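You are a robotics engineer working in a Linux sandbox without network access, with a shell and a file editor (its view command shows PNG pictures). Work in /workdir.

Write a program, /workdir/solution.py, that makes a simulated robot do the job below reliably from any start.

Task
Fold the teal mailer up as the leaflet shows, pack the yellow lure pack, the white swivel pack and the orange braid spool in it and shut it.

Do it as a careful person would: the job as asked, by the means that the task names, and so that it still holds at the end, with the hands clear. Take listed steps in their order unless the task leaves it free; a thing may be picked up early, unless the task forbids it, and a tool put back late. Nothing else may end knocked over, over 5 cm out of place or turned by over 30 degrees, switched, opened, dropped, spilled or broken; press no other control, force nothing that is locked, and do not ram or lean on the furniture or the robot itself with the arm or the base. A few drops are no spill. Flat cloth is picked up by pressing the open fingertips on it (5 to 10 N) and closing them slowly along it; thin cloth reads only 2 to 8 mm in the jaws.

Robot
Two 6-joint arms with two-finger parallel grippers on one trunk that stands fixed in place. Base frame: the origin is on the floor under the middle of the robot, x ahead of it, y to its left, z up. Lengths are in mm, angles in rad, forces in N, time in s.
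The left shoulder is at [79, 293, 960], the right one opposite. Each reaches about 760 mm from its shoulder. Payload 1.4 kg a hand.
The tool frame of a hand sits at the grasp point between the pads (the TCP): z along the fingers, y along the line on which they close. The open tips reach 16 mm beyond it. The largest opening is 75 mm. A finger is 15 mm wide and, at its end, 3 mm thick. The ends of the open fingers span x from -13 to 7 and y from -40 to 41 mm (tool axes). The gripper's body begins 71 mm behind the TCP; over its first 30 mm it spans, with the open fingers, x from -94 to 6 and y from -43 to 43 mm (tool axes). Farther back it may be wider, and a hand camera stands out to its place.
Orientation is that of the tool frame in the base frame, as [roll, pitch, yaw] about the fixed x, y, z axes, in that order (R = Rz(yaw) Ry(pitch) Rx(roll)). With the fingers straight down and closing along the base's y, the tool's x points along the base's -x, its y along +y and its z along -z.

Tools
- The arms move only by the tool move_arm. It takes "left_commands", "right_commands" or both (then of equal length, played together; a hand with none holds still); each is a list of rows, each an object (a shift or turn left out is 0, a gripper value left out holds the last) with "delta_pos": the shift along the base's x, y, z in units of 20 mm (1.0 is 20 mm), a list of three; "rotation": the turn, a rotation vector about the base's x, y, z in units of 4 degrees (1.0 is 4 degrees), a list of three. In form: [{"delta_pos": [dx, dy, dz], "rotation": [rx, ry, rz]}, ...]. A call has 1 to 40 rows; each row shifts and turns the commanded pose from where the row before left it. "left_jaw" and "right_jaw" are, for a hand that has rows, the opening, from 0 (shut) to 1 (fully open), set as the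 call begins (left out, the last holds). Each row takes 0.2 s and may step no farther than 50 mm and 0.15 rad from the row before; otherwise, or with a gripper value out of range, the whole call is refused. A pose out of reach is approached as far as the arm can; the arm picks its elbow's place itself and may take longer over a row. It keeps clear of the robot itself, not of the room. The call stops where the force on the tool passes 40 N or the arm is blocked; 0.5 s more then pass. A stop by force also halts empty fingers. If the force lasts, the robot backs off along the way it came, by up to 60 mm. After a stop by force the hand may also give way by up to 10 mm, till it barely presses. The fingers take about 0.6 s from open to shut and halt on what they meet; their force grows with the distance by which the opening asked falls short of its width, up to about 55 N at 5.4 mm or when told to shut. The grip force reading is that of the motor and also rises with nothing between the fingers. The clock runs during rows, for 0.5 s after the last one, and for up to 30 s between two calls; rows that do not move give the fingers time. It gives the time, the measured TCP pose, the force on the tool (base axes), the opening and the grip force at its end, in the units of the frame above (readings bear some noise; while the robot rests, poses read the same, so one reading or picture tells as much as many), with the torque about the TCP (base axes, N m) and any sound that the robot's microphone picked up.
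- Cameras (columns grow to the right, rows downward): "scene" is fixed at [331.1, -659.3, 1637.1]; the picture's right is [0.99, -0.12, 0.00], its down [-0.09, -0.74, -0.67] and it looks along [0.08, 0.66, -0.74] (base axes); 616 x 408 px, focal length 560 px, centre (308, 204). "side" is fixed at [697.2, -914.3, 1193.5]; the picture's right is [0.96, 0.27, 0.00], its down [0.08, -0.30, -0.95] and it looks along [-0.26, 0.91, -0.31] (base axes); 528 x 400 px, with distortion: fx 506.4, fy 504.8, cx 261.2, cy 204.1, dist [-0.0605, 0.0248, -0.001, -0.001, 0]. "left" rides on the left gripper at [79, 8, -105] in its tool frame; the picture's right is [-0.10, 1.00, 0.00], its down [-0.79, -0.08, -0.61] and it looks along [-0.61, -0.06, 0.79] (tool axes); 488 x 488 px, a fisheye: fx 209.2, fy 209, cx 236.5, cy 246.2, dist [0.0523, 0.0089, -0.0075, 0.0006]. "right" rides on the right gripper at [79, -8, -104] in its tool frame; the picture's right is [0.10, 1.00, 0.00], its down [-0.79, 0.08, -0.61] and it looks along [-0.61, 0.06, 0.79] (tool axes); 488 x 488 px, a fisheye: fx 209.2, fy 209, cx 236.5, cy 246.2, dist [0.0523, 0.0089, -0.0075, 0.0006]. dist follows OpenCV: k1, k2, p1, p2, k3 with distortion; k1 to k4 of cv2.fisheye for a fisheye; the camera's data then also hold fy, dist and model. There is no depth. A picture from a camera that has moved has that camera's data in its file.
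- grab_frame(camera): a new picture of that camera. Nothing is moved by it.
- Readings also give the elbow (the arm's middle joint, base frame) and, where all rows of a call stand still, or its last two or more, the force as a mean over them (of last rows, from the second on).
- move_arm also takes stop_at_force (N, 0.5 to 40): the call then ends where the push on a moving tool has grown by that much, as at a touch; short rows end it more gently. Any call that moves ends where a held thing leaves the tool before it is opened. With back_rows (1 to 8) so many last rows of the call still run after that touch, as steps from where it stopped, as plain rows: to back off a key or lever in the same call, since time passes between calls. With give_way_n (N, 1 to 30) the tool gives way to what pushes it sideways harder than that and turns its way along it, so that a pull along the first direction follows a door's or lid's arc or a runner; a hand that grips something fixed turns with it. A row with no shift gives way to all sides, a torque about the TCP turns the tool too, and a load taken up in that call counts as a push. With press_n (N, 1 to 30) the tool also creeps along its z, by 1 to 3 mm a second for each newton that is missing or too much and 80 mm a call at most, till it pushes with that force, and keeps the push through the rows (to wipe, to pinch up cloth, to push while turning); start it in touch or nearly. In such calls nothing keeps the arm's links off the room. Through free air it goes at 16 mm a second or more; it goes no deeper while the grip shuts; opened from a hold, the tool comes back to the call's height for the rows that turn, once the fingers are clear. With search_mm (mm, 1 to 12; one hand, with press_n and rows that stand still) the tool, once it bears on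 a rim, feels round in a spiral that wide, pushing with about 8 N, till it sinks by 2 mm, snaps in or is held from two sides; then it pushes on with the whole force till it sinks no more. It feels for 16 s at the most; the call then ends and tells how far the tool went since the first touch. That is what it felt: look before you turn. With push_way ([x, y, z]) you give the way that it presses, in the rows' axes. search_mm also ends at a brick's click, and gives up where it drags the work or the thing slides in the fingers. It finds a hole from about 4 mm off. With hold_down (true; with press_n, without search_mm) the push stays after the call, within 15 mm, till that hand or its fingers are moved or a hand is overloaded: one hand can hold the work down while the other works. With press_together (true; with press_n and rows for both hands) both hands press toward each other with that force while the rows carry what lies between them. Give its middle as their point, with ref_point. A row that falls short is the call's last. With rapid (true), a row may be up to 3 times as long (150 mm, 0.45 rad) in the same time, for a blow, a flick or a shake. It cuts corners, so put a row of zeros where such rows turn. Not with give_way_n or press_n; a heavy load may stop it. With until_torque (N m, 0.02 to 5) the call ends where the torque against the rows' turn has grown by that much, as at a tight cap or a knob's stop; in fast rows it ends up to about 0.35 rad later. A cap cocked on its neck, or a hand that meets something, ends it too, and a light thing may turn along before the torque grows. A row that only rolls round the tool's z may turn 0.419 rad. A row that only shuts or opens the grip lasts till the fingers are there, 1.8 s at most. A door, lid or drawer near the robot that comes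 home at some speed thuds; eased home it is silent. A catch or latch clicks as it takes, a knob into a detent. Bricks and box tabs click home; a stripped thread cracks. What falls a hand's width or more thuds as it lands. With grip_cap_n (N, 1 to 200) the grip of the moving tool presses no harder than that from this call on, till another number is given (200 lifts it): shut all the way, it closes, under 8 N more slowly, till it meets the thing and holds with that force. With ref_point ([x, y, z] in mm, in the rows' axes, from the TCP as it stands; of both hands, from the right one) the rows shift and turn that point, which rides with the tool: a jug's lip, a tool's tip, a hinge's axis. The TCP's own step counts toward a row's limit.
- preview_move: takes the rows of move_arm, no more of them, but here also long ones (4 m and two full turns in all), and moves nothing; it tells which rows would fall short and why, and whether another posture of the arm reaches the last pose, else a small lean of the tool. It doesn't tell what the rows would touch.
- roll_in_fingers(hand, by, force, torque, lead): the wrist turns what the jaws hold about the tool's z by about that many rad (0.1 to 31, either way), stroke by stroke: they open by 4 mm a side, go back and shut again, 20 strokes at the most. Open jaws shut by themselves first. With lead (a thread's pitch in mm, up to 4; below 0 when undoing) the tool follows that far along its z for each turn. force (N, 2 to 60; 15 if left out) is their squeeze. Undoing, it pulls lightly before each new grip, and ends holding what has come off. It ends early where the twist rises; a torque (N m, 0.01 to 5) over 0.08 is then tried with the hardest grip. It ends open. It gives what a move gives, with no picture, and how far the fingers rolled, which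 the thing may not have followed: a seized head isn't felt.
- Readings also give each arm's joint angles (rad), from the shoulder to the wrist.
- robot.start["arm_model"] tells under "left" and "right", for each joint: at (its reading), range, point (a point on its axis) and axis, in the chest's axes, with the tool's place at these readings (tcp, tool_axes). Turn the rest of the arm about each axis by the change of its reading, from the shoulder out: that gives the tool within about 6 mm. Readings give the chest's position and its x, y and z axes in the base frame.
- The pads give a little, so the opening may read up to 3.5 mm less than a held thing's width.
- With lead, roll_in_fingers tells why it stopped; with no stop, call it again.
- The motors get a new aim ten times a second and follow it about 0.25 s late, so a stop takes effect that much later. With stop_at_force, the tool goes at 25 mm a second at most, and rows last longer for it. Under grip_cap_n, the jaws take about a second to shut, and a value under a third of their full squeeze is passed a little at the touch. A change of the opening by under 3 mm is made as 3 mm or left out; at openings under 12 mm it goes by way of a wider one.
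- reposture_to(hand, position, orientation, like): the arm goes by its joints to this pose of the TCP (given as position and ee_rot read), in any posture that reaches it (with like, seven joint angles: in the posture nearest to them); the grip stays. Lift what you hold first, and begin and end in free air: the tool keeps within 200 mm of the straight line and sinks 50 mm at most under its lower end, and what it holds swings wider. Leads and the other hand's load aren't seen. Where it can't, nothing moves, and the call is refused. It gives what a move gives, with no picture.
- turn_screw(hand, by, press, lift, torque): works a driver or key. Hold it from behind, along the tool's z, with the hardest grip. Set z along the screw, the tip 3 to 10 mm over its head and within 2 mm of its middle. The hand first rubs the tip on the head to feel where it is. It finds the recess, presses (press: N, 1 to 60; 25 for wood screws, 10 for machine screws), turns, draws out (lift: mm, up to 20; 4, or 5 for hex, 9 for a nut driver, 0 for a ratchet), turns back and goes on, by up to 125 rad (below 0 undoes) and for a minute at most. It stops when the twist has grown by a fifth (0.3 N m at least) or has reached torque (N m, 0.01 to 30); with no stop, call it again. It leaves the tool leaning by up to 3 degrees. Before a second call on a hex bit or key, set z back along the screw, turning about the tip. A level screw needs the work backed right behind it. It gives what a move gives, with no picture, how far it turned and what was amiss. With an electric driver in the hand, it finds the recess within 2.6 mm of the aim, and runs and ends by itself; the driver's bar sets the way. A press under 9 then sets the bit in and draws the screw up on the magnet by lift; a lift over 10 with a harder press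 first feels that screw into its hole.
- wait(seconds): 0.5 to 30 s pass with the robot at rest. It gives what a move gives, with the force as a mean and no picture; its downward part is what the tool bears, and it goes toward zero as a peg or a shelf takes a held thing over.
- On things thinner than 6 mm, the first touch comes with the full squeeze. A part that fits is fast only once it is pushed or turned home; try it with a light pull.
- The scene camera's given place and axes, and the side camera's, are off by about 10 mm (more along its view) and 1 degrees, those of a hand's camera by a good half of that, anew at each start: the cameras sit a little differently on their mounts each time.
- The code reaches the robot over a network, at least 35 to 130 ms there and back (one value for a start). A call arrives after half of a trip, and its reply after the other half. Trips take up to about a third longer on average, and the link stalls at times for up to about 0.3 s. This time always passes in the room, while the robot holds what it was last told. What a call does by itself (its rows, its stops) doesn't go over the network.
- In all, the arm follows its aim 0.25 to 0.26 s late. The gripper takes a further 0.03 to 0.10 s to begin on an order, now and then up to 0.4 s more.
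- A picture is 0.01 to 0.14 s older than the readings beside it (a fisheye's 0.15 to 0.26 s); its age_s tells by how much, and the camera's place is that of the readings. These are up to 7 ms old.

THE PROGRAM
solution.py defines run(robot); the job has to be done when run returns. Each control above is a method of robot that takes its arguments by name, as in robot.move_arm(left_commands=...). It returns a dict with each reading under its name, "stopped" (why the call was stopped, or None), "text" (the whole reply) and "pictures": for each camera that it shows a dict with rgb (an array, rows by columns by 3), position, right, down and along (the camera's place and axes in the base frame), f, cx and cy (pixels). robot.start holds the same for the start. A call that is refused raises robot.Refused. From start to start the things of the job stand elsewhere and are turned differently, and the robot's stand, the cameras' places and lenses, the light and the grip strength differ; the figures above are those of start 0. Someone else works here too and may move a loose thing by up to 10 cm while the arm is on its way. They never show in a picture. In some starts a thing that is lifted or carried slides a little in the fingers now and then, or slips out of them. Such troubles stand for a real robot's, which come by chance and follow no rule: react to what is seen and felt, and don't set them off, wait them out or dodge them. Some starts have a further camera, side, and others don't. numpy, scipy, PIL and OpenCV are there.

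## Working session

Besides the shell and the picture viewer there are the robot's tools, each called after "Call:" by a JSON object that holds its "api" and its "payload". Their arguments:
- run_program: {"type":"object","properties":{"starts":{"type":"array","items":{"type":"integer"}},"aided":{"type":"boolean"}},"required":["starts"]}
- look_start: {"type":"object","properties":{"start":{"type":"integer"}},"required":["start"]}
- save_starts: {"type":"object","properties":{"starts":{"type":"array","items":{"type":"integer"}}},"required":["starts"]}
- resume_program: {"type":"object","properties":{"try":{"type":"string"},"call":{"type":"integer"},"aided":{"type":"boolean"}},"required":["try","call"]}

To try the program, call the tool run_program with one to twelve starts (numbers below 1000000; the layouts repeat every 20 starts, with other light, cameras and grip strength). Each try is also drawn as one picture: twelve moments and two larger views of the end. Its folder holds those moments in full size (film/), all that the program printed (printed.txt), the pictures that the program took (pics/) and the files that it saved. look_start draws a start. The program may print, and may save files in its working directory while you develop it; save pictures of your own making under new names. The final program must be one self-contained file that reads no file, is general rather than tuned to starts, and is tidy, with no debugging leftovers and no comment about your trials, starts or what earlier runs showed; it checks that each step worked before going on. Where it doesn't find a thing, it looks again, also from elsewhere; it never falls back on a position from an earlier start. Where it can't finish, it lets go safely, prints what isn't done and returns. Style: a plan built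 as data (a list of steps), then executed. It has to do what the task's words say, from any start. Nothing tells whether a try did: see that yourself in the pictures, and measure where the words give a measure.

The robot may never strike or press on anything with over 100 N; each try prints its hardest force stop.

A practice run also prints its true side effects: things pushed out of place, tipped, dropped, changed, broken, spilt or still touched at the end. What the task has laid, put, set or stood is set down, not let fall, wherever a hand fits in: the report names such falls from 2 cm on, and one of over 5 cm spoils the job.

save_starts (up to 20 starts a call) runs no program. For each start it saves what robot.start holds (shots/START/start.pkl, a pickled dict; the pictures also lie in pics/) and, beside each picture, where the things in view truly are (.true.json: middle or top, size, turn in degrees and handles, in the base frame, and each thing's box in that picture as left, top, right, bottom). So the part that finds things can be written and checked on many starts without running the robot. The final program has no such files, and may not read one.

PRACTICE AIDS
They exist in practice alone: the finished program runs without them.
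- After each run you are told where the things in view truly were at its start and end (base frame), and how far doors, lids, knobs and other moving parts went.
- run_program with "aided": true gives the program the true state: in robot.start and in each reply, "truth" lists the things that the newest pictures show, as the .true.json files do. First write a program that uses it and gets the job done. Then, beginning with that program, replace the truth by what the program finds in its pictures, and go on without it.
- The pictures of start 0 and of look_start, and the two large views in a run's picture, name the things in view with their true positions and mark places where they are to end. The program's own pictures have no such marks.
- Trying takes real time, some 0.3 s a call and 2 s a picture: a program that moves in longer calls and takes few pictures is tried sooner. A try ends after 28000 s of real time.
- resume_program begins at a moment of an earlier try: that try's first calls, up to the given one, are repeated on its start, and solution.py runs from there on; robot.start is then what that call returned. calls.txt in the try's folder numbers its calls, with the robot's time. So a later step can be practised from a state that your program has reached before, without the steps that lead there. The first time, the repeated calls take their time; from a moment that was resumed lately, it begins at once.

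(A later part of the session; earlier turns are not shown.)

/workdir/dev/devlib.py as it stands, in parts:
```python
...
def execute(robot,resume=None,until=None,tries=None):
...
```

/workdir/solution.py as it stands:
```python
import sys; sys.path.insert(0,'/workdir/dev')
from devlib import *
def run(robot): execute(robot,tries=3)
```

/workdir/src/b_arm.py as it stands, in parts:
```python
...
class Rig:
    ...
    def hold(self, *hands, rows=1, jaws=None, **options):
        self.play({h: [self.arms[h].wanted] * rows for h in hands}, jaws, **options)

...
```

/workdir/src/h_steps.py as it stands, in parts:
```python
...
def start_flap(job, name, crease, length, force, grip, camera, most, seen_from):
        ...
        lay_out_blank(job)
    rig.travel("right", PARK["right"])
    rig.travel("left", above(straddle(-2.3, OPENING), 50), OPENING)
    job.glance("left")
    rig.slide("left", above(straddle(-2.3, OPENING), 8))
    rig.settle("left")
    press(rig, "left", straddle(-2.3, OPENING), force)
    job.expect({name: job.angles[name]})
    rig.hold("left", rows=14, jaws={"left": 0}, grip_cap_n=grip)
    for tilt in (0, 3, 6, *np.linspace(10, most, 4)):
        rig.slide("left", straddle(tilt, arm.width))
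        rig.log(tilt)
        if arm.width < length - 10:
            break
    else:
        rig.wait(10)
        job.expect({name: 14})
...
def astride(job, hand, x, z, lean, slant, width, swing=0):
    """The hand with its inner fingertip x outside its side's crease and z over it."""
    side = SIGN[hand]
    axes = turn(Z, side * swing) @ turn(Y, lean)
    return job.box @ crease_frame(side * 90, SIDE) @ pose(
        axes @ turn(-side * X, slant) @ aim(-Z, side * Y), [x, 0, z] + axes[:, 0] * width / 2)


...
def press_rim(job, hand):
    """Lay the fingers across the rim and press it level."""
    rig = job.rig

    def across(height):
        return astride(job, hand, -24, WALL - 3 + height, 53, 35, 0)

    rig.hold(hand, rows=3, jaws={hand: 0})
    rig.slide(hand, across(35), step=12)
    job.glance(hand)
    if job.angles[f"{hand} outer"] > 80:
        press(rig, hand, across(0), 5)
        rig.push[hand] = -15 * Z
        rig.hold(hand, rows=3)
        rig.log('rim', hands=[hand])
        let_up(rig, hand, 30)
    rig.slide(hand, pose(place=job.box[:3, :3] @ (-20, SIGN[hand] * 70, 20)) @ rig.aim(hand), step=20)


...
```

```bash
cd /workdir; cat src/e_job.py; cat src/i_pack.py
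```

```text
from e_a_things import *
# ---------------------------------------------------------------- keeping track of the mailer

MAILER_SPREAD = np.array([6, 6, 3.5, 0.014, 0.014, 0.035])
SURE = 3.0      # support by which an angle has to beat its rivals
CREASE_RANGES = {"front": (-8, 112), "back": (-8, 112), "lid": (-32, 100), "tuck": (-8, 125), "ear": (-60, 125),
                 "outer": (-8, 100), "inner": (-4, 98), "wing": (-32, 125)}
# Camera places (seen from the spot looked at: azimuth, elevation, distance) that clear a standing lid.
HIGH_LOOKOUTS = (180, 62, 340), (150, 55, 340), (215, 55, 340)
INTO_MAILER = (170, 72, 300), (150, 68, 280), (200, 68, 280)
OVER_TABLE = (-170, 72), (-140, 55)
TABLE_SPOTS = (420, -180), (330, -40), (500, -60), (420, -340), (300, 150), (400, 260)


def flattened(place):
    return station(*place[:2, 3], yaw_of(place))


def apart(a, b):
    """About how far the mailer's corners lie apart in two poses."""
    return np.linalg.norm(gap(a, b) * [1, 1, 1, 120, 120, 120])


def lookout(spot, azimuth, elevation, distance):
    """The hand's pose that has its camera look at a spot."""
    toward = turn(Z, azimuth) @ turn(-Y, elevation) @ X
    axes = aim(-toward, -Z)
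    return pose(axes, spot + distance * toward - axes @ [79, 0, -120])


def creases_of(name):
    """A rim and its inner wall are taken to bend alike."""
    return [name.replace("inner", "rim"), name] if "inner" in name else [name]


def unmoved_by(names):
    return ~MAILER.moves[:, [MAILER.names.index(creases_of(n)[0]) for n in names]].any(1)


def sight_mailer(view, place, angles, unknown, fixed):
    """Fit the mailer near a place, trying all angles for the unknown creases; also gives
    the least margin by which such an angle beat its rivals."""
    def fitted(place, angles, among, reaches):
        slack = {n: 4.0 if abs(a) > 3 or n in unknown else 1.0 for n, a in angles.items()
                 if among[MAILER.names.index(n)] and n not in fixed}
        return MAILER.fit(view, view.teal, place, angles, MAILER_SPREAD, slack, reaches, among)

    fit = fitted(place, angles, unmoved_by(unknown), (12, 6, 3, 2))
    if not unknown:
        return fit, np.inf
    expected, angles, margins = angles, fit.angles, {}
    for name in (sorted(unknown, key=MAILER.names.index) * 2)[:2 * len(unknown) - 1]:
        choices = np.arange(*CREASE_RANGES[name.split()[-1]], 3.0 / len(creases_of(name)))
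        support = MAILER.scan(view, view.teal, fit.pose, angles, creases_of(name), choices)
        best = choices[(support + SURE * (np.abs(choices - expected[name]) < 12)).argmax()]
        near = np.abs(choices - best) <= 15
        margins[name] = support[near].max() - support[~near].max()
        angles.update(dict.fromkeys(creases_of(name), best))
    return fitted(flattened(fit.pose), angles, unmoved_by([]), (6, 3, 2)), min(margins.values())


class Job:
    """What is known of the mailer and the things, and the ways to bring that up to date."""

    def __init__(self, rig):
        self.rig = rig
        self.box = None
        self.angles = dict.fromkeys(MAILER.names[1:], 0.0)
        self.unknown = set()        # creases that were worked on and not yet seen
        self.worked = set()         # creases that the present step has worked on
        self.fixed = set()          # creases that cannot turn any more
        self.locked = set()         # sides whose tabs have clicked home
        self.things = {}
        self.held = None            # what the right hand carries, in the frame of its fingers' end
        self.origin = None          # the hand's pose where that was picked up
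        self.set_down = set()       # things that were set down in the mailer
        self.holder = None          # the hand that pinches the front wall
        self.setbacks = 0           # how often the present step has been tried before
        self.unsettled = False      # a step was broken off

    def expect(self, angles):
        """Note what creases were worked toward; the next pictures will tell."""
        self.angles.update(angles)
        self.unknown |= {n for n in angles if "rim" not in n}
        self.worked |= self.unknown
        self.fixed -= set(angles)
        self.place(self.box)

    def fix(self, angles):
        self.angles.update(angles)
        self.unknown -= set(angles)
        self.fixed |= set(angles)

    def blocks(self, but=None):
        return MAILER.blocks(self.box, self.angles) + [
            (frame, -np.divide(size, 2), np.divide(size, 2)) for name, (frame, size) in self.things.items() if name != but]

    def inside(self, thing):
        u, v, _ = apply(inverse(self.box), thing.pose[:3, 3])
        return abs(u) < FRONT and abs(v) < SIDE

    def place(self, box):
        """The mailer, with all that is in it, is now here."""
        self.things = {name: Thing(box @ inverse(self.box) @ thing.pose, thing.size) if self.inside(thing) else thing
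                       for name, thing in self.things.items()}
        self.box = box
        self.rig.blocks = self.blocks()

    def panel(self, name, **angles):
        """A panel's frame, with some creases at other angles than they have now."""
        return self.box @ MAILER.frames({**self.angles, **angles})[name]

    def see(self, view):
        """Look for the mailer in a picture, first nearby and then all over; whether it is there."""
        prior, among = flattened(self.box), unmoved_by(self.unknown)
        for far, cell, turns, count in ((16, 4, range(-6, 7, 3), 3), (130, 10, range(-35, 36, 7), 4)):
            places = MAILER.search(view, view.teal, prior, self.angles, far, cell, turns, among)[:count]
            fit, margin = max((sight_mailer(view, p, self.angles, self.unknown, self.fixed) for p in places),
                              key=lambda f: f[0].count * f[0].share)
            if fit.share > 0.6 and fit.count > 50:
                self.angles = fit.angles
                self.place(fit.pose)
                if margin > SURE:
                    self.unknown = set()
                return True
        return False

    def glance(self, hand):
        """Correct the mailer's place by a picture from where the working hand is."""
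        before, view = self.box, self.rig.look(hand)
        if not self.see(view):
            raise Trouble("the mailer does not look as it should")
        if apart(before, self.box) > 25:
            raise Trouble("the mailer has moved")
        return view

    def look_from(self, hand, target):
        q = self.rig.arms[hand].reach(target)
        if q is None or self.rig.clearance(hand, [q], self.rig.arms[hand].width)[0] < 15:
            return None
        self.rig.travel(hand, q)
        return self.rig.look(hand)

    def observe(self, hand, spot=None, azimuth=None, elevation=40, distance=250):
        """Look at a spot of the mailer, by default the hand's side, till nothing is in doubt."""
        spot = (0, SIGN[hand] * 55, 45) if spot is None else spot
        azimuth = SIGN[hand] * 129 if azimuth is None else azimuth
        targets = [flattened(self.box) @ lookout(spot, azimuth + swing, elevation + rise, distance)
                   for swing, rise in ((0, 0), (25, 10), (-30, 0))]
        targets += [lookout(self.box[:3, 3], *way) for way in HIGH_LOOKOUTS]
        seen = 0
        for target in targets:
            view = self.look_from(hand, target)
            seen += view is not None and self.see(view)
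            if seen and (not self.unknown or seen == 3):
                break
        if not seen:
            raise Trouble("the mailer was not found")
        self.unknown = set()

    def find_flat(self):
        """Find the flat blank, wherever it lies."""
        for overview in OVERVIEWS:
            self.rig.travel("left", overview, OPENING)
            view = self.rig.look("left")
            rough, share = find_blank(view)
            if share > 0.4:
                self.box = rough
                if self.see(view):
                    return
        raise Trouble("the flat mailer was not found")

    def look_for(self, view, names):
        """Note where these things are in a picture; returns those that it does not show."""
        found = {name: sight_thing(view, name, False) or sight_thing(view, name, True) for name in names}
        self.things.update({name: thing for name, thing in found.items() if thing is not None})
        self.place(self.box)
        return [name for name in names if found[name] is None]

    def find(self, *names):
        """Look for things where they were, then all over the table and in the mailer."""
        into_mailer = [("left", flattened(self.box) @ lookout((0, 0, 10), *way)) for way in INTO_MAILER]
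        over_table = [("right", lookout((x, y, TABLE), *way, 290)) for way in OVER_TABLE for x, y in TABLE_SPOTS]
        known = [self.things[name] for name in names if name in self.things]
        targets = over_table[:2] + into_mailer + over_table[2:]
        if known and self.inside(known[0]):
            targets = into_mailer + over_table
        elif known:
            targets = [("right", lookout(known[0].pose[:3, 3], *way, 240)) for way in OVER_TABLE] + targets
        for hand, target in targets:
            self.rig.travel(OTHER[hand], PARK[OTHER[hand]])
            view = self.look_from(hand, target)
            if view is not None and hand == "right":
                names = self.look_for(view, names)
            elif view is not None and self.see(view):
                names = [name for name in self.look_for(view, {*names, *self.set_down}) if name in names]
            if not names:
                return
        raise Trouble(f"the {names[0]} was not found")
from h_steps import *
# ---------------------------------------------------------------- steps: packing

# Where a thing is set down on the mailer's floor, the way that the hand's camera faces
# then, and how far the hand tilts clear of the lid.
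Berth = namedtuple("Berth", "u v facing tilt")
BERTHS = {LURE: Berth(17, -5, -90, 15), SWIVELS: Berth(-14, -34, 180, 0), SPOOL: Berth(-15, 33, 180, 0)}
LEANS = 25, 17


def choose_grip(job, name):
    """The hand's pose and opening on a thing, and the thing with its x along the pads."""
    rig, (frame, (length, width, height)) = job.rig, job.things[name]
    liked = yaw_of(job.box) + BERTHS[name].facing
    if length == width:
        ways = [(liked + swing, (length, width, height)) for swing in range(0, 360, 30)]
    else:
        ways = [(yaw_of(frame) + swing, (width, length, height) if swing % 180 else (length, width, height))
                for swing in range(0, 360, 90)]
    choices = []
    for (facing, size), lean in product(ways, LEANS):
        grip = finger(frame[:3, 3] - (height / 2 - 6) * Z, facing, 90 - lean, heading(facing))
        postures = [rig.arms["right"].reach(above(grip, rise), 0.01) for rise in (0, 70)]
        if size[1] < OPENING - 12 and all(q is not None for q in postures):
            for spare in (18, 10):
                room = rig.clearance("right", postures, size[1] + spare, job.blocks(but=name)).min()
                cost = abs(wrap(facing - liked)) / 90 + 1.5 * (size[1] < length) + max(3 - room, 0) - spare / 10 - lean / 16
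                choices.append((cost, grip, size[1] + spare, Thing(pose(turn(Z, facing), frame[:3, 3]), size)))
    if not choices:
        raise Trouble(f"the {name} is out of reach")
    return min(choices, key=lambda choice: choice[0])[1:]


def pick_up(job, name):
    rig, arm = job.rig, job.rig.arms["right"]
    job.find(name)
    rig.travel("left", PARK["left"])
    for _ in range(4):
        grip, opening, thing = choose_grip(job, name)
        rig.travel("right", above(grip, 70), opening)
        if job.inside(thing):
            job.glance("right")
            break
        if job.look_for(rig.look("right"), [name]):
            job.find(name)
        elif np.linalg.norm(gap(job.things[name].pose, thing.pose)[:3]) < 12:
            break
    grip, opening, thing = choose_grip(job, name)
    rig.slide("right", above(grip, 25), jaw=opening)
    rig.settle("right")
    rig.slide("right", grip)
    if rig.settle("right", tries=3)[2] > 7:
        raise Trouble(f"the fingers came down on the {name}")
    rig.hold("right", rows=8, jaws={"right": 0}, grip_cap_n=25)
    rig.log(name, rig.robot.last['right_grasp_force'], hands=["right"])
    if abs(arm.width - thing.size[1]) > 6:
        rig.hold("right", rows=3, jaws={"right": opening}, grip_cap_n=200)
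        raise Trouble(f"the {name} is not between the fingers")
    held = inverse(arm.tip()) @ thing.pose
    held[1, 3] = 0
    job.origin, job.held = grip, Thing(held, thing.size)
    job.set_down.discard(name)
    del job.things[name]
    job.place(job.box)
    radius = thing.size[2] / 2
    corners = np.array([(x, y, 0) for x in (-1, 0, 1) for y in (-1, 1)]) * (np.divide(thing.size, 2) - radius)
    arm.burden = np.c_[apply(held, corners), np.full(len(corners), radius)]
    rig.slide("right", above(grip, TABLE + 84 - grip[2, 3]))


def still_held(job):
    return job.held is not None and job.rig.arms["right"].width > job.held.size[1] - 6


def release(job):
    rig, arm = job.rig, job.rig.arms["right"]
    rig.push["right"], job.held, arm.burden = np.zeros(3), None, np.zeros((0, 4))
    rig.hold("right")
    rig.hold("right", rows=3, jaws={"right": arm.width + 7}, grip_cap_n=200)


def put_back(job):
    """Set down what the hand carries where it came from."""
    if still_held(job):
        job.rig.travel("right", above(job.origin, 70))
        job.rig.slide("right", job.origin)
    release(job)


def set_in(job, name):
    rig, (u, v, facing, tilt) = job.rig, BERTHS[name]
    axes = turn(Y, -tilt) @ turn(Z, facing)
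    rise = (CARD + np.abs(axes[2]) @ job.held.size) / 2

    def hand(clear, u=u):
        return job.box @ pose(axes, (u, v, rise + clear)) @ inverse(job.held.pose)

    def check_hold(view):
        if not still_held(job):
            raise Trouble(f"the {name} slipped out")
        now = inverse(view.tip) @ sight_held(view, name, Thing(view.tip @ job.held.pose, job.held.size))
        rig.log('slid', i3(gap(job.held.pose, now) * [1, 1, 1, 57, 57, 57]), hands=[])
        job.held = Thing(now, job.held.size)

    rig.travel("right", hand(76, u - 12))
    check_hold(job.glance("right"))
    rig.slide("right", hand(66))
    rig.settle("right")
    rig.slide("right", hand(25))
    check_hold(rig.look("right"))
    rig.slide("right", hand(22))
    rig.settle("right")
    rig.slide("right", hand(4))
    rig.push["right"] = -2 * Z
    rig.slide("right", hand(0))
    rig.hold("right", rows=2)
    rig.log('set', hands=["right"])
    if not still_held(job):
        raise Trouble(f"the {name} slipped out")
    if rig.miss("right")[2] > 24:
        rig.push["right"] = np.zeros(3)
        rig.slide("right", hand(76))
        raise Trouble(f"the {name} does not go down")
    out = hand(75)
    job.things[name] = Thing(job.box @ pose(turn(Z, facing), (u, v, rise)), job.held.size)
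    job.set_down.add(name)
    release(job)
    rig.slide("right", behind(rig.aim("right"), 18), out)


def extent(job, name):
    """The least and greatest u, v and z of a thing in the mailer's frame."""
    corners = apply(inverse(job.box), corners_of(job.things[name]))
    return corners.min(0), corners.max(0)


def push_back(job, name):
    """Slide a thing to the back wall with the shut fingers, to make room for the others."""
    rig, (low, high), width = job.rig, extent(job, name), job.things[name].size[1]

    def at(u, z):
        return job.box @ pose(turn(Y, -15) @ turn(X, 20) @ aim(-Z, -Y), (u, (low[1] + high[1]) / 2, z))

    start = (low[0] + high[0] - width) / 2 - 12
    rig.travel("left", PARK["left"])
    rig.travel("right", at(start - 2, 75), 0)
    job.glance("right")
    rig.slide("right", at(start, 9), step=10)
    rig.settle("right", 1.5)
    rig.slide("right", at(FRONT - CARD / 2 - width - 2, 9), step=3)
    rig.insist("right", job.box[:3, 0], 1.0)
    rig.log('pushed', hands=["right"])
    rig.push["right"] = np.zeros(3)
    rig.slide("right", at(0, 12), at(-5, 75), step=10)


def stowed(job, name):
    """Whether a thing was set down in the mailer, clear of where the tuck and the wings go."""
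    if name not in job.things or (name not in job.set_down and job.setbacks < 3):
        return False
    low, high = extent(job, name)
    job.rig.log('extent', name, i3(low), i3(high), hands=[])
    return low[0] > -48 and high[0] < FRONT + 4 and max(-low[1], high[1]) < 81 and high[2] < WALL - 8


def packed(job, name):
    return stowed(job, name) and (name != LURE or extent(job, name)[0][0] > 10 or job.setbacks > 2)


def pack(job, name):
    if job.holder is not None or apart(job.box, PACKING) > 60:
        move_mailer(job, PACKING)
        let_go(job)
    if job.setbacks:
        job.find(name)
    if not stowed(job, name):
        pick_up(job, name)
        set_in(job, name)
        job.find(name)
    if stowed(job, name) and not packed(job, name):
        push_back(job, name)
        job.find(name)


def all_stowed(job):
    return all(stowed(job, name) for name in SIZES)


def tidy_contents(job):
    for name in SIZES:
        if not stowed(job, name):
            pack(job, name)
```

```bash
cd /workdir; cat src/j_shut.py src/k_plan.py; cat dev/devlib.py; cat tmp/c2.py; cat runs/082_start122/printed.txt | tail -40; ls runs/082_start122
```

```text
from i_pack import *
# ---------------------------------------------------------------- steps: the lid

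LID_STATIONS = {"left": station(410, 85, 15), "right": station(405, 105)}
SHUTTING = station(415, 70, -90)
# Spots of the mailer to look at, and from which azimuth, elevation and distance.
AT_LID = {hand: ((30, side * 40, 110), side * 125, 28, 260) for hand, side in SIGN.items()}
AT_FRONT = (0, 0, 60), 207, 31, 329
AT_BACK = (0, 0, 60), -30, 20, 260


def fold_tuck(job):
    """Pinch the tuck flap and turn it past square, the lid leaning back to meet it."""
    rig, hand, slant = job.rig, "right", np.radians(50)
    hold_for(job, hand, LID_STATIONS[hand])
    grip = pose(aim(-np.cos(slant) * X + np.sin(slant) * Y, -Y), (LID_END + 22, -35, 0))

    def at(tuck, lid):
        return job.panel("tuck", lid=lid, tuck=tuck) @ grip

    rig.travel(hand, behind(at(job.angles["tuck"], job.angles["lid"]), 75), 36)
    job.glance(hand)
    start, most = (job.angles["tuck"], job.angles["lid"]), (108 + 4 * job.setbacks, -22)
    rig.slide(hand, behind(at(*start), 55))
    rig.settle(hand, 1.5)
    rig.slide(hand, at(*start))
    rig.hold(hand, rows=4, jaws={hand: 0})
    rig.log('pinched', hands=[hand])
    job.expect({"tuck": 61})
    rig.slide(hand, *(at(*a) for a in arc(start, most)))
    rig.wait(12)
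    rig.log('twisted', hands=[hand])
    rig.slide(hand, *(at(*a) for a in arc(most, (62, start[1]))))
    rig.hold(hand, rows=3, jaws={hand: 30})
    rig.slide(hand, behind(at(62, start[1]), 70), step=12)
    job.observe(hand, *AT_LID[hand])


def fold_wing(job, hand):
    """Push a wing round with one finger and squeeze it against the lid, the other behind it."""
    rig, side, wing = job.rig, SIGN[hand], f"{hand} wing"
    hold_for(job, hand, LID_STATIONS[hand])
    lid = job.panel("lid")

    def at(angle, radius, swing, width):
        out, _, up = on_flap(angle, radius, 1.5)
        give = 4 * np.cos(np.radians(angle)) if 0 < angle < 90 else 0
        return lid @ pose(turn(side * X, swing) @ aim(-side * Y - 0.22 * X, -X),
                          (LID_START + 49, side * (WING + out), up + give - width / 2))

    start = min(job.angles[wing], 5) - 28
    rig.travel(hand, above(at(start, 90, 0, 0), 30), 0)
    job.glance(hand)
    lid = job.panel("lid")
    job.expect({wing: 94})
    most = min(157 + 5 * job.setbacks, 167)
    rig.slide(hand, at(start, 58, 0, 0), at(start, 30, 0, 0), step=12)
    for angle, radius, swing, width in ((12, 30, 14, 0), (28, 30, 30, 0), (45, 30, 42, 0), (60, 33, 42, 0),
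                                        (75, 36, 25, 0), (86, 36, 8, 22), (90, 36, 0, 50), (105, 36, 0, 48),
                                        (122, 36, 0, 38), (136, 36, 0, 29), (149, 36, 0, 22), (most, 36, 0, 112 - 0.6 * most)):
        way = lid[:3, :3] @ turn(side * X, min(angle, 110)) @ Z
        rig.push[hand] = np.interp(angle, (120, 162), (2.0, 1)) * way
        rig.slide(hand, at(angle, radius, swing, width), step=5, jaw=width)
        if angle < 80:
            rig.insist(hand, way, 4, within=2.0, tries=3)
        rig.log(angle, hands=[hand])
    rig.wait(12)
    rig.log('held', hands=[hand])
    rig.push[hand] = np.zeros(3)
    rig.slide(hand, at(140, 30, 0, 26), jaw=26)
    rig.slide(hand, at(90, 20, 0, 26), at(35, 35, 0, 26))
    rig.slide(hand, pose(place=lid[:3, :3] @ (25, side * 40, 0)) @ rig.aim(hand), step=15)
    job.observe(hand, *AT_LID[hand])


def bring_to_shut(job):
    if job.holder is not None or apart(job.box, SHUTTING) > 45:
        if job.holder != "right":
            let_go(job)
            take_hold(job, "right")
        move_mailer(job, SHUTTING)
        let_go(job)
        job.observe("left", *AT_FRONT)


def lower_lid(job):
    """Bear down on the ridge between lid and tuck, which also keeps the mailer from sliding."""
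    rig, hand = job.rig, "left"
    bring_to_shut(job)
    axes = job.box[:3, :3] @ turn(-Y, 24) @ aim(-Z, -Y)

    def ridge(lid):
        return apply(MAILER.frames({**job.angles, "lid": lid})["tuck"], (LID_END + 9, 0, -CARD / 2))

    rig.travel(hand, pose(axes, apply(job.box, ridge(job.angles["lid"]) + 45 * Z)), 0)
    job.glance(hand)
    start = job.angles["lid"]
    rig.slide(hand, pose(axes, apply(job.box, ridge(start) + 10 * Z)))
    rig.settle(hand)
    job.expect({"lid": 34})
    for lid in np.arange(start, 66, 8):
        u, _, z = ridge(lid) - (FRONT, 0, WALL)
        down = min(5, (120 + lid) / max(-u, 1))
        rig.push[hand] = -down * Z - (lid > start) * (120 + lid + u * down) / z * job.box[:3, 0]
        rig.slide(hand, pose(axes, apply(job.box, ridge(lid) + Z)), step=5)
    rig.wait(4)
    rig.push[hand] = np.zeros(3)
    rig.slide(hand, *(pose(axes, apply(job.box, ridge(lid) + Z)) for lid in (50, 35)))
    let_up(rig, hand, 35)
    job.observe(hand, *AT_FRONT)


def tuck_in(job):
    """With one hand behind the mailer, push the tuck in and bring it down inside the front
    wall; the pushing hand's other finger then presses the lid home."""
    rig, hand, fence, radius = job.rig, "left", "right", 32
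    if job.angles["lid"] < 22:
        lower_lid(job)
    rest = np.array([job.angles["lid"], job.angles["tuck"]])

    def touch(lid, tuck):
        return apply(job.panel("tuck", lid=lid, tuck=tuck), (LID_END + radius, 0, -CARD / 2))

    def span(tuck):
        return 2 * radius * np.cos(np.radians(tuck / 2)) + 5

    def at(lid, tuck):
        lean = job.box[:3, :3] @ turn(-Y, max(lid + tuck / 2 - 90, 12))
        return pose(lean @ aim(-Z, -Y), touch(lid, tuck) + lean[:, 0] * span(tuck) / 2)

    def go(lid, tuck):
        levers = np.degrees([touch(lid + 1, tuck), touch(lid, tuck + 1)] - touch(lid, tuck))
        rig.push[hand] = np.linalg.pinv(levers) @ (2.9 * ((lid, tuck) - rest) + 20)
        rig.push[fence] = -job.box[:3, 0] * max(rig.push[hand] @ job.box[:3, 0], 0)
        rig.play({hand: rig.line(hand, [at(lid, tuck)], 3), fence: [rig.arms[fence].wanted]}, {hand: span(tuck)})
        rig.settle(hand, 1.5, 3, 0.03)
        rig.log(round(lid), round(tuck), i3(job.box[:3,:3].T@rig.push[hand]), hands=[hand, fence])

    stop = finger((FRONT + CARD, 0, 45), 0, 30, -Y)
    rig.travel(fence, behind(job.box @ stop, 50), 0)
    job.glance(fence)
    stop = job.box @ stop
    rig.slide(fence, behind(stop, 8))
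    rig.settle(fence)
    rig.slide(fence, stop, step=3)
    rig.travel(hand, above(at(*rest), 40), span(rest[1]))
    job.glance(hand)
    rig.slide(hand, above(at(*rest), 12))
    rig.settle(hand)
    rig.slide(hand, at(*rest), step=4)
    for lid, tuck in ((45, 68), (52, 78), (53, 90), (54, 102), (55, 114)):
        go(lid, tuck)
    job.expect({"lid": 45, "tuck": 68})
    for lid in (59, 63, 67):
        go(lid, 114)

    def on_lid(lid, lean, width):
        axes = job.box[:3, :3] @ turn(-Y, lean)
        place = apply(job.panel("lid", lid=lid), (LID_START + 67 + (lid - 67) / 4, 0, -CARD / 2))
        return pose(axes @ aim(-Z, -Y), place - axes[:, 0] * width / 2)

    for lid, lean, forward, down, width in ((69, 25, 3, 3, 40), (73, 17, 1, 3.5, 40), (78, 9, 0, 4, 46),
                                            (84, 1, 0, 4, 50), (91, -6, 0, 4, 50)):
        rig.push[hand], rig.push[fence] = forward * job.box[:3, 0] - down * Z, -forward * job.box[:3, 0]
        rig.play({hand: rig.line(hand, [on_lid(lid, lean, width)], 3), fence: [rig.arms[fence].wanted]}, {hand: width})
        rig.log(lid, hands=[hand])
        if rig.miss(hand)[2] > 9:
            break
    if lid == 91 and rig.insist(hand, -Z, 8) < 6:
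        rig.wait(15)
        job.expect({"lid": 91})
        job.fix({"tuck": 89})
    rig.log('shut', hands=[hand])
    rig.push[fence] = np.zeros(3)
    let_up(rig, hand, 90)
    rig.slide(fence, behind(stop, 60))
    rig.travel(hand, PARK[hand])
    job.observe(fence, *AT_BACK)
    if job.angles["lid"] < 80:
        job.expect({"lid": job.angles["lid"], "tuck": 68})
        job.observe(hand, *AT_FRONT)
from j_shut import *
# ---------------------------------------------------------------- the plan

Step = namedtuple("Step", "text action done")
TRIES = 5


def bent(crease, least, most=180):
    return lambda job: least <= job.angles[crease] <= most


def make_plan():
    plan = [
        Step("find the mailer and learn the arms", get_bearings, lambda job: len(job.things) == len(SIZES)),
        Step("lay the blank out", lay_out_blank, laid_out),
        Step("bend the front wall's edge up", start_front_wall, bent("front", 7)),
        Step("bend the tuck's edge up", start_tuck, bent("tuck", 8)),
        Step("raise the back wall", raise_back_wall, bent("back", 80)),
        Step("raise the front wall", raise_front_wall, bent("front", 74)),
    ]
    plan += [Step(f"fold the {hand} {wall} ear in", partial(fold_ear, hand=hand, wall=wall), bent(f"{hand} {wall} ear", 66))
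             for hand in HANDS for wall in ("front", "back")]
    plan += [Step(f"roll the {hand} side over its ears", partial(roll_side, hand=hand),
                  lambda job, hand=hand: hand in job.locked) for hand in ("right", "left")]
    plan += [Step(f"pack the {name}", partial(pack, name=name), partial(packed, name=name)) for name in SIZES]
    plan += [Step("clear the way for the tuck and the wings", tidy_contents, all_stowed),
             Step("fold the tuck", fold_tuck, bent("tuck", 50))]
    plan += [Step(f"fold the {hand} wing in", partial(fold_wing, hand=hand), bent(f"{hand} wing", 87))
             for hand in ("right", "left")]
    plan += [Step("lower the lid", lower_lid, bent("lid", 22)), Step("tuck the lid in", tuck_in, bent("lid", 87))]
    return plan


def get_bearings(job):
    job.box = calibrate(job.rig)
    job.find(*SIZES)
    job.rig.travel("right", PARK["right"])


def retreat(job, hand):
    """Take a hand off the work and out of the way."""
    rig = job.rig
    rig.push[hand] = np.zeros(3)
    rig.hold(hand)
    if hand == "right" and job.held is not None:
        put_back(job)
    if hand == job.holder:
        let_go(job)
    elif rig.arms[hand].width < 14:
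        rig.hold(hand, rows=2, jaws={hand: 14}, grip_cap_n=200)
    rig.travel(hand, PARK[hand])
    rig.restate(hand)


def withdraw(job):
    """Take both hands away; the one that holds the mailer down goes last, unless it is in the way."""
    first, last = sorted(HANDS, key=lambda hand: (hand == job.holder, -job.rig.push[hand][2]))
    try:
        retreat(job, first)
    except Trouble:
        first, last = last, first
        retreat(job, first)
    retreat(job, last)


def hands_clear(job):
    return job.held is None and all(np.linalg.norm(gap(arm.tip(), PARK[hand])[:3]) < 40
                                    for hand, arm in job.rig.arms.items())


def carry_out(job, step):
    """Try a step till it is seen to be done; whether it is."""
    job.worked = set()
    for job.setbacks in range(TRIES):
        try:
            if job.unsettled:
                withdraw(job)
                if job.box is not None:
                    job.unknown |= job.worked - job.fixed
                    job.observe("left")
                job.unsettled = False
            if not step.done(job):
                step.action(job)
            if step.done(job):
                return True
            print(f"Not yet done: {step.text}.")
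        except (Trouble, job.rig.robot.Refused) as trouble:
            print(f"Trouble trying to {step.text}: {trouble}.")
            job.unsettled = True
    return False


def run(robot):
    job, plan = Job(Rig(robot)), make_plan()
    while plan and carry_out(job, plan[0]):
        plan.pop(0)
    if not carry_out(job, Step("take the hands away", withdraw, hands_clear)):
        print("The hands are not clear.")
    print("Not done: " + "; ".join(step.text for step in plan) + "." if plan else "The mailer is packed and shut.")
import sys, pickle, os, glob, traceback, time
sys.path.insert(0,'/workdir/src')
from k_plan import *
np.set_printoptions(precision=1,suppress=True,linewidth=200)
def i3(v): return ','.join(str(int(round(x))) for x in v)
import builtins; builtins.i3=i3
class Spy:
    "counts calls, keeps the last truth"
    def __init__(s,robot,n=0): s._r=robot; s.n=n; s.start=robot.start; s.Refused=robot.Refused; s.truth={}; s.fresh=[]; s._t(robot.start)
    def _t(s,r):
        s.fresh=[t['name'].replace('teal mailer ','') for t in r.get('truth',[])]
        for t in r.get('truth',[]): s.truth[t['name'].replace('teal mailer ','')]=t
    def __getattr__(s,k):
        if k.startswith('_'): raise AttributeError(k)
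        def f(**kw):
            s.n+=1; r=getattr(s._r,k)(**kw); s._t(r); s.last=r
            if r.get('heard'): print('SOUND',s.n,r.get('heard'))
            if r.get('stopped'): print('STOP',s.n,where(),r['stopped'][:90])
            if k=='move_arm' and (r.get('stopped') or 'out of reach' in r.get('text','')): print('TEXT',s.n,where(3),r['text'][:900],file=LOG())
            return r
        return f
def where(n=2): return ' '.join([f"{f.name}:{f.lineno}" for f in traceback.extract_stack() if '/src/' in f.filename and f.filename[-12:-3].split('/')[-1][0] in 'ghij'][-n:])
LONG={'front':'front wall','back':'back wall','lid':'lid','tuck':'tuck flap'}
for _s in HANDS:
    for _a,_b in (('front ear','front ear'),('back ear','back ear'),('outer','outer wall'),('rim','wall top'),('inner','inner wall'),('wing','lid wing')): LONG[f'{_s} {_a}']=f'{_s} {_b}'
def short(k): return ''.join(w[0] for w in k.split())
def true_box(rig):
    m=rig.robot.truth['teal mailer']; return pose(turn(Z,m['yaw']+90),[*m['centre'][:2],741.5])
def true_angles(rig): return {k:rig.robot.truth[v]['now'] for k,v in LONG.items() if v in rig.robot.truth}
def true_item(rig,name):
    m=rig.robot.truth[name]; return pose(turn(Z,m['yaw']),m['centre'])
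def angles(rig):
    m=rig.robot.truth['teal mailer']; d=rig.robot.__dict__.setdefault('shown',{}); out=[]
    for k,v in true_angles(rig).items():
        if abs(v-d.get(k,0))>1.5: d[k]=v; out.append(f'{short(k)}={v:.0f}')
    return f"box {m['centre'][0]:.0f},{m['centre'][1]:.0f} {m['yaw']+90:.0f} "+(f"z{m['centre'][2]-741:.0f} t{m['tilt']} " if m.get('tilt') else '')+' '.join(out)
def _log(rig,*a,hands=('left',)):
    if 'teal mailer' not in rig.robot.truth:
        print('.',rig.robot.n,*a,*[f"{h[0]} m {i3(rig.miss(h))} w{rig.arms[h].width:.0f}" for h in hands],file=LOG()); return
    B=true_box(rig); out=[]
    for h in hands:
        A=rig.arms[h]; out.append(f"{h[0]} {i3(apply(inverse(B),A.tip()[:3,3]))} m {i3(B[:3,:3].T@rig.miss(h))} w{A.width:.0f} f {i3(B[:3,:3].T@A.force)}")
    print('.',rig.robot.n,*a,*out,angles(rig),file=LOG())
Rig.log=_log
_L={}
def LOG():
    if os.getcwd() not in _L: _L[os.getcwd()]=open('log.txt','a',1)
    return _L[os.getcwd()]
def keep(view,name):
    pickle.dump({k:v for k,v in view.__dict__.items() if k not in('tealness','teal_level','teal')},open(name+'.view','wb'))
def loadview(path):
    d=pickle.load(open(path,'rb')); v=View.__new__(View); v.__dict__.update(d)
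    red,green,blue=cv2.split(v.rgb.astype(np.float32)); v.tealness=(green+blue-2*red)/(red+green+blue+30); v.teal_level=green+blue-red
    v.teal=np.clip((v.tealness-.08)/.27,0,1)
    if 'free' not in d:
        v.free=v.inside(np.dstack(np.indices(v.rgb.shape[:2])[::-1])); arms=pickle.load(open(os.path.dirname(path)+'/arms.pkl','rb'))
        for h,(q,w) in v.truth['arms'].items(): v.hide(*arms[h].balls(q,w))
    return v
_look=Rig.look
def _looked(rig,hand):
    v=_look(rig,hand); v.name=hand; job=getattr(rig,'job',None)
    if job is not None and job.box is not None:
        v.truth=dict(prior=(job.box,dict(job.angles)),unknown=set(job.unknown),fixed=set(job.fixed),things=dict(job.things),tag=where(1),where=[where()],held=getattr(job,'held',None))
        if 'teal mailer' in rig.robot.truth: v.truth.update(box=true_box(rig),angles=true_angles(rig),fresh=list(rig.robot.fresh),all=dict(rig.robot.truth))
        keep(v,f'v{rig.robot.n:04d}')
    return v
Rig.look=_looked
_play=Rig.play
def _logged(rig,paths,jaws=None,**o):
    if 'teal mailer' in getattr(rig.robot,'truth',{}):
        rec=dict(n=rig.robot.n,where=where(),paths={h:[rig.arms[h].wanted]+list(p) for h,p in paths.items()},q={h:a.q for h,a in rig.arms.items()},
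             w={h:(jaws or {}).get(h,a.width) for h,a in rig.arms.items()},B=true_box(rig),A=true_angles(rig))
        pickle.dump(rec,open('paths.pkl','ab'))
    return _play(rig,paths,jaws,**o)
Rig.play=_logged
class SpyJob(Job):
    def see(s,view):
        rig=s.rig; unk=set(s.unknown); ok=Job.see(s,view); t=f"see {view.name[0]} {where(1)} {'' if ok else 'LOST'} {'UNSURE' if s.unknown else ''}"
        if 'teal mailer' in rig.robot.truth:
            e=inverse(true_box(rig))@s.box; a=true_angles(rig)
            t+=f" e {i3(e[:3,3])} {i3(np.degrees(rotvec(e[:3,:3])))} "+' '.join(f"{short(k)}~{s.angles[k]:.0f}/{a[k]:.0f}" for k in a if k in unk or abs(s.angles[k]-a[k])>7)
        else: t+=f" at {i3(s.box[:3,3])} {yaw_of(s.box):.0f} "+' '.join(f"{short(k)}~{s.angles[k]:.0f}" for k in unk)
        rig.log(t,hands=[])
        if not ok: print(rig.robot.n,t)
        return ok
    def look_for(s,view,names):
        miss=Job.look_for(s,view,names); rig=s.rig
        for n in names:
            t='look_for '+n[:3]+' '+where(1)
            if n in miss: t+=' MISSED'; print(rig.robot.n,t)
            elif n in rig.robot.truth:
                m=rig.robot.truth[n]; th=s.things[n]; B=true_box(rig)
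                t+=f" e {i3(th.pose[:3,3]-m['centre'])} {wrap(2*(yaw_of(th.pose)-m['yaw']))/2:.0f} inbox {i3(apply(inverse(s.box),th.pose[:3,3]))} true {i3(apply(inverse(B),m['centre']))} tilt {m['tilt']} {th.size}"
            else: t+=f" {i3(s.things[n].pose[:3,3])} inbox {i3(apply(inverse(s.box),s.things[n].pose[:3,3]))}"
            rig.log(t,hands=[])
        return miss
def savejob(job,i):
    rig=job.rig; rob=rig.robot; rig.robot=None; pickle.dump((job,rob.n,rob.truth,i),open(f'ck_{rob.n}.pkl','wb')); rig.robot=rob
    if not os.path.exists('arms.pkl'): pickle.dump(rig.arms,open('arms.pkl','wb'))
def loadjob(robot,run,n):
    job,n,truth,i=pickle.load(open(glob.glob(f'/workdir/runs/{run:03d}_*/ck_{n}.pkl')[0],'rb'))
    job.rig.robot=Spy(robot,n); job.rig.robot.truth={**truth,**job.rig.robot.truth}
    for k,v in Job(job.rig).__dict__.items(): job.__dict__.setdefault(k,v)
    return job,i
def execute(robot,resume=None,until=None,tries=None):
    import k_plan
    if tries: k_plan.TRIES=tries
    if resume: job,first=loadjob(robot,*resume)
    else: job,first=SpyJob(Rig(Spy(robot))),0; job.rig.job=job
    t0=time.time(); line=[]
    for i,step in enumerate(make_plan()):
        if i<first: continue
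        print('==',step.text,file=LOG()); ok=carry_out(job,step); rig=job.rig
        a=true_angles(rig) if 'teal mailer' in rig.robot.truth else job.angles; d=job.__dict__.setdefault('told',{})
        ch=[k for k in a if abs(a[k]-d.get(k,0))>4]; d.update({k:a[k] for k in ch})
        print(f"{i}:{rig.robot.n}",'' if ok else 'FAILED '+step.text,' '.join(f'{short(k)}{a[k]:.0f}' for k in ch),end=' | ')
        if not ok: break
        savejob(job,i+1)
        if until and until in step.text: break
    if not until: carry_out(job,Step('away',withdraw,hands_clear))
    print(f'{time.time()-t0:.0f} s'); return job
panel_poses=MAILER.frames; ITEMS=SIZES
import sys; sys.path.insert(0,'/workdir/dev')
from devlib import *
job,n,truth,i=pickle.load(open('runs/082_start122/ck_504.pkl','rb'))
def defl(h,T,F):
    arm=job.rig.arms[h]; q=arm.reach(T)
    if q is None: return None
    torque=arm.jacobian(q)[1][:3].T@(-F*Z)/1e3
    a=q+torque/STIFFNESS+SAG*torque; g=gap(arm.chain(q)[0],arm.chain(a)[0])
    return f'{np.linalg.norm(g[:3]):.0f}mm {np.linalg.norm(g[3:]):.2f}rad', np.round(a-q,2).tolist()
print('back',defl('right',RAISING@finger((-25,0,3.5),170,38,Y),18))
for h in HANDS:
    job.box=STATIONS[h]
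    print(h,'old',defl(h,job.box@pose(turn(-Y,35)@aim(-Z,-X),(0,SIGN[h]*90,63)),18))
    for lean,slant,F in ((53,35,15),(48,20,11),(45,15,11),(45,25,10)): print(h,lean,slant,F,defl(h,astride(job,h,-24,55,lean,slant,0),F))
[333.5 169.8 741.4] 6.24 {'left': (16, 0.91, 1.79), 'right': (16, 1.07, 2.41)}
0:111   | 1:180   | Not yet done: bend the front wall's edge up.
Not yet done: bend the front wall's edge up.
2:253  f19 | 3:279  t13 | 4:347  b95 l-10 lbe-40 rbe-40 | 5:397  f83 | 6:438  f89 b85 lfe88 | 7:455  lbe77 | 8:487  rfe83 | 9:504  b78 rbe76 | STOP 544 roll_side:427 squeeze_side:362 stopped in row 2 (right hand): the held thing left the tool; the commanded pose is now the
SOUND 550 click, click
STOP 561 roll_side:428 press_rim:394 stopped in row 5 (right hand): the arm was blocked; the commanded pose is now the measured
Trouble trying to roll the right side over its ears: the arm was stopped: stopped in row 5 (right hand): the arm was blocked; the commanded pose is now the measured one.
STOP 619 roll_side:428 press_rim:394 stopped in row 5 (right hand): the arm was blocked; the commanded pose is now the measured
Trouble trying to roll the right side over its ears: the arm was stopped: stopped in row 5 (right hand): the arm was blocked; the commanded pose is now the measured one.
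STOP 677 roll_side:428 press_rim:394 stopped in row 5 (right hand): the arm was blocked; the commanded pose is now the measured
Trouble trying to roll the right side over its ears: the arm was stopped: stopped in row 5 (right hand): the arm was blocked; the commanded pose is now the measured one.
10:678 FAILED roll the right side over its ears b89 rfe90 rbe90 ro90 rr93 ri86 | 728 s
arms.pkl
calls.txt
ck_111.pkl
ck_180.pkl
ck_253.pkl
ck_279.pkl
ck_347.pkl
ck_397.pkl
ck_438.pkl
ck_455.pkl
ck_487.pkl
ck_504.pkl
film
film.png
log.txt
paths.pkl
pics
printed.txt
solution.py
v0110.view
v0114.view
v0127.view
v0137.view
v0147.view
v0160.view
v0170.view
v0180.view
v0183.view
v0204.view
v0207.view
v0229.view
v0232.view
v0253.view
v0256.view
v0279.view
v0283.view
v0288.view
v0317.view
v0347.view
v0352.view
v0358.view
v0397.view
v0400.view
v0412.view
v0423.view
v0426.view
v0438.view
v0441.view
v0455.view
v0464.view
v0472.view
v0475.view
v0487.view
v0490.view
v0504.view
v0507.view
v0514.view
v0533.view
v0557.view
v0575.view
v0578.view
v0581.view
v0584.view
v0592.view
v0595.view
v0615.view
v0633.view
v0636.view
v0639.view
v0642.view
v0650.view
v0653.view
v0673.view
v0691.view
```

```bash
cd /workdir; grep -n "def press_rim" -A22 runs/072_start100/solution.py; python tmp/c2.py; for s in 122 124 127 131 133 139; do ls runs/082_start$s/ck_* | xargs -n1 basename | tr '\n' ' '; echo; done; grep -n "== roll the right" -A22 runs/082_start122/log.txt | cut -c1-220
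```

```text
1670:def press_rim(job, hand):
1671-    rig = job.rig
1672-    top = pose(turn(-Y, 35) @ aim(-Z, -X), (0, SIGN[hand] * (SIDE - 3), WALL + 5))
1673-    rig.hold(hand, rows=3, jaws={hand: 0})
1674-    rig.slide(hand, above(job.box @ top, 20))
1675-    job.glance(hand)
1676-    if job.angles[f"{hand} outer"] > 80:
1677-        rig.slide(hand, above(job.box @ top, 6))
1678-        rig.settle(hand)
1679-        press(rig, hand, job.box @ top, 5)
1680-        if rig.miss(hand)[2] > -7:
1681-            rig.push[hand] = -18 * Z
1682-            rig.hold(hand, rows=3)
1683-        let_up(rig, hand, 25)
1684-    rig.slide(hand, pose(place=job.box[:3, :3] @ (-20, SIGN[hand] * 70, 30)) @ rig.aim(hand), step=20)
1685-
1686-
1687-def roll_side(job, hand):
1688-    """Roll a side over its ears, one finger on the inner wall and one outside, and lock it."""
1689-    rig, (outer, rim, inner) = job.rig, (f"{hand} {name}" for name in ("outer", "rim", "inner"))
1690-    if not job.setbacks:
1691-        rig.heard = ""
1692-    hold_for(job, hand, STATIONS[hand])
back ('133mm 0.38rad', [0.0, 0.12, 0.07, 0.17, 0.21, -0.06])
left old ('97mm 0.33rad', [0.0, 0.08, 0.07, 0.18, -0.03, 0.0])
left 53 35 15 ('71mm 0.27rad', [0.0, 0.06, 0.04, 0.15, 0.17, -0.05])
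left 48 20 11 ('46mm 0.17rad', [0.0, 0.05, 0.03, 0.03, 0.15, -0.04])
left 45 15 11 ('43mm 0.16rad', [0.0, 0.05, 0.03, 0.01, 0.14, -0.03])
left 45 25 10 ('44mm 0.16rad', [0.0, 0.04, 0.03, 0.06, 0.12, -0.03])
right old ('127mm 0.36rad', [0.0, 0.13, 0.08, 0.14, -0.09, -0.0])
right 53 35 15 ('179mm 0.53rad', [0.0, 0.11, 0.07, 0.34, 0.03, -0.05])
right 48 20 11 ('115mm 0.33rad', [0.0, 0.08, 0.05, 0.2, 0.06, -0.04])
right 45 15 11 ('108mm 0.31rad', [0.0, 0.08, 0.05, 0.17, 0.07, -0.04])
right 45 25 10 ('109mm 0.32rad', [0.0, 0.08, 0.05, 0.19, 0.04, -0.03])
ck_111.pkl ck_180.pkl ck_253.pkl ck_279.pkl ck_347.pkl ck_397.pkl ck_438.pkl ck_455.pkl ck_487.pkl ck_504.pkl 
ck_102.pkl ck_161.pkl ck_183.pkl ck_209.pkl ck_277.pkl ck_324.pkl ck_362.pkl ck_379.pkl ck_411.pkl ck_428.pkl 
ck_111.pkl ck_189.pkl ck_262.pkl ck_288.pkl ck_358.pkl ck_411.pkl ck_456.pkl ck_474.pkl ck_510.pkl ck_527.pkl 
ck_111.pkl ck_178.pkl ck_202.pkl ck_226.pkl ck_292.pkl ck_343.pkl ck_384.pkl ck_401.pkl ck_437.pkl ck_454.pkl 
ck_108.pkl ck_198.pkl ck_224.pkl ck_250.pkl ck_315.pkl ck_367.pkl ck_406.pkl ck_424.pkl ck_456.pkl ck_473.pkl 
ck_111.pkl ck_200.pkl ck_226.pkl ck_252.pkl ck_320.pkl ck_372.pkl ck_412.pkl ck_430.pkl ck_462.pkl ck_479.pkl 
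88:== roll the right side over its ears
89-. 504 holds -57 54 37 2.7 box 414,245 2 
90-. 507 see r nudge_back_wall:304   e 6,-7,-2 0,0,-1 lbe~85/77 box 415,245 2 
91-. 510 nudge r 66,-92,23 m 0,-2,-11 w0 f 5,1,-1 box 414,245 2 b=93
92-. 514 see r raise_side:335   e 8,-6,0 0,0,-2 b~93/93 lbe~86/77 box 415,245 2 
93-. 525 under r 7,-216,0 m -1,-4,-5 w0 f -1,-3,2 box 410,250 2 ro=4 rr=2 ri=2
94-. 533 see r raise_side:350   e 6,-6,1 0,0,-1 b~84/91 lbe~86/77 ro~92/90 box 411,250 2 b=91 rfe=90 rbe=90 ro=90 rr=14 ri=11
95-. 537 over r 7,-79,49 m 1,0,-1 w58 f -1,-3,3 box 411,250 2 b=83 rr=81
96-. 538 down r 6,-74,18 m 0,5,-2 w54 f -1,-3,2 box 411,250 2 rr=91 ri=35
97-TEXT 544 roll_side:427 squeeze_side:362 t: 888.3
98-left_position: [352.6, 306.0, 789.5]
99-left_ee_rot: [-3.079, 0.478, 1.648]
100-left_ft_force: [-1.0, -0.3, 3.4]
101-left_torque: [0.09, -0.02, -0.03]
102-left_gripper_width: 2.7
103-left_grasp_force: 58.6
104-left_joint angles: [-0.145, 0.414, 0.0, 2.143, 0.689, 1.1, -1.681]
105-left_elbow: [184.9, 317.9, 1202.0]
106-right_position: [400.5, 171.8, 770.9]
107-right_ee_rot: [3.088, 0.612, 3.138]
108-right_ft_force: [-0.3, -1.5, -0.6]
109-right_torque: [0.0, 0.04, 0.01]
110-right_gripper_width: 20.1
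```

```bash
cd /workdir; python - <<'E'
import sys; sys.path.insert(0,'/workdir/dev'); from sub import sub
sub('h_steps.py',"astride(job, hand, -24, WALL - 3 + height, 53, 35, 0)","astride(job, hand, -24, WALL - 3 + height, 48, 20, 0)")
sub('h_steps.py',"""        rig.push[hand] = -15 * Z
        rig.hold(hand, rows=3)
        rig.log('rim'""","""        rig.push[hand] = -11 * Z
        rig.hold(hand, rows=3)
        rig.log('rim'""")
sub('h_steps.py','jaws={"left": 0}, grip_cap_n=grip)','jaws={"left": 0}, grip_cap_n=grip + 2 * min(job.setbacks, 2))')
E
cat > solution.py <<'E'
import sys; sys.path.insert(0,'/workdir/dev')
from devlib import *
def run(robot): execute(robot,resume=(82,504),tries=3)
E
grep -n "rim r\|drag\|shut" runs/082_start1*/log.txt | cut -c1-200 | head -30
```

```text
runs/082_start122/log.txt:119:. 549 shut 4.1 r 2,-98,12 m -1,-4,-7 w10 f -1,1,0 box 411,250 2 rr=76
runs/082_start122/log.txt:120:. 550 drag 3.8 r 1,-97,3 m -2,-1,-6 w10 f 2,3,8 box 411,250 2 b=88 rr=81 ri=99
runs/082_start122/log.txt:158:. 607 shut 4.0 r 0,-97,11 m -2,-3,-7 w10 f 1,4,0 box 412,249 3 rr=91 ri=90
runs/082_start122/log.txt:159:. 608 drag 3.4 r -1,-97,4 m -4,-1,-5 w10 f 0,2,8 box 412,249 3 
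runs/082_start122/log.txt:197:. 665 shut 57.8 r -2,-97,9 m -4,-4,-8 w8 f 2,4,-1 box 412,249 4 
runs/082_start122/log.txt:198:. 666 drag 57.9 r -2,-96,8 m -5,-1,-1 w8 f 1,3,11 box 412,249 4 ri=88
runs/082_start124/log.txt:124:. 475 shut 2.5 r -3,-90,11 m -1,-2,-8 w12 f 2,4,-1 box 426,242 -1 z2 t1 
runs/082_start124/log.txt:125:. 476 drag 4.3 r -3,-91,8 m 0,0,-1 w12 f 2,4,5 box 426,242 -1 
runs/082_start124/log.txt:150:. 482 shut 10.0 r -3,-93,18 m -2,-3,-1 w9 f -2,-4,-1 box 426,242 -1 ri=111
runs/082_start124/log.txt:151:. 483 drag 9.6 r -3,-91,17 m 0,-1,8 w9 f 1,2,8 box 426,242 -1 
runs/082_start124/log.txt:153:. 487 shut 3.6 r -1,-93,26 m 0,-3,7 w9 f -1,-4,1 box 426,242 -1 ri=110
runs/082_start124/log.txt:154:. 488 drag 5.8 r -1,-92,17 m 2,-1,8 w10 f 1,1,8 box 426,242 -1 b=88 rr=82 ri=98
runs/082_start124/log.txt:190:. 539 shut 12.6 r -15,-92,12 m -3,4,-6 w9 f 2,6,0 box 430,248 2 ri=88
runs/082_start124/log.txt:191:. 540 drag 12.1 r -14,-92,11 m -3,7,3 w9 f 0,5,7 box 429,248 2 
runs/082_start124/log.txt:251:. 597 shut 55.7 r -17,-94,12 m -4,5,-6 w8 f 1,4,-3 box 436,256 3 z1 t1 ri=90
runs/082_start124/log.txt:252:. 598 drag 55.9 r -18,-93,11 m -4,9,3 w8 f 3,6,7 box 436,256 3 z1 t1 
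runs/082_start127/log.txt:277:. 584 shut 4.5 r -14,-90,10 m -1,-5,-9 w9 f 1,1,0 box 432,242 1 rr=78 ri=102
runs/082_start127/log.txt:278:. 585 drag 4.9 r -14,-88,7 m -1,0,-2 w10 f 2,3,5 box 432,242 1 rr=81 ri=100
runs/082_start127/log.txt:340:. 644 shut 56.0 r -27,-90,13 m -4,7,-4 w9 f -1,1,-2 box 437,250 3 
runs/082_start127/log.txt:341:. 645 drag 56.4 r -27,-89,10 m -6,10,2 w9 f 1,5,13 box 436,250 3 
runs/082_start127/log.txt:379:. 704 shut 0.2 r -23,-91,10 m -4,6,-6 w10 f 1,3,-2 box 439,253 2 
runs/082_start127/log.txt:380:. 705 drag 55.5 r -25,-88,6 m -6,10,-1 w9 f 3,7,8 box 439,252 2 
runs/082_start131/log.txt:104:. 499 shut 4.5 r 5,-93,13 m 0,-2,-6 w11 f 2,3,0 box 417,246 1 ri=109
runs/082_start131/log.txt:126:. 502 drag 4.4 r 1,-94,7 m -3,-1,-2 w10 f 1,1,6 box 417,246 1 
runs/082_start131/log.txt:128:. 506 shut 7.0 r 3,-94,18 m -3,-2,0 w9 f 1,1,0 box 417,246 1 rr=76
runs/082_start131/log.txt:129:. 507 drag 7.1 r 3,-93,13 m -1,-1,4 w10 f 0,2,8 box 417,246 1 b=88 rr=80 ri=100
runs/082_start131/log.txt:167:. 564 shut 28.5 r 3,-93,12 m -2,-3,-6 w9 f 2,4,-2 box 417,245 2 rr=90 ri=90
runs/082_start131/log.txt:168:. 565 drag 0.1 r 0,-94,5 m -5,-1,-4 w10 f 1,2,7 box 417,245 2 rr=88 ri=93
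runs/082_start131/log.txt:206:. 622 shut 26.3 r 2,-94,11 m -2,-3,-7 w9 f 1,3,-2 box 416,245 2 ri=89
runs/082_start131/log.txt:207:. 623 drag 7.5 r 3,-94,9 m -2,-1,0 w10 f -1,2,8 box 416,245 2 rr=90
```

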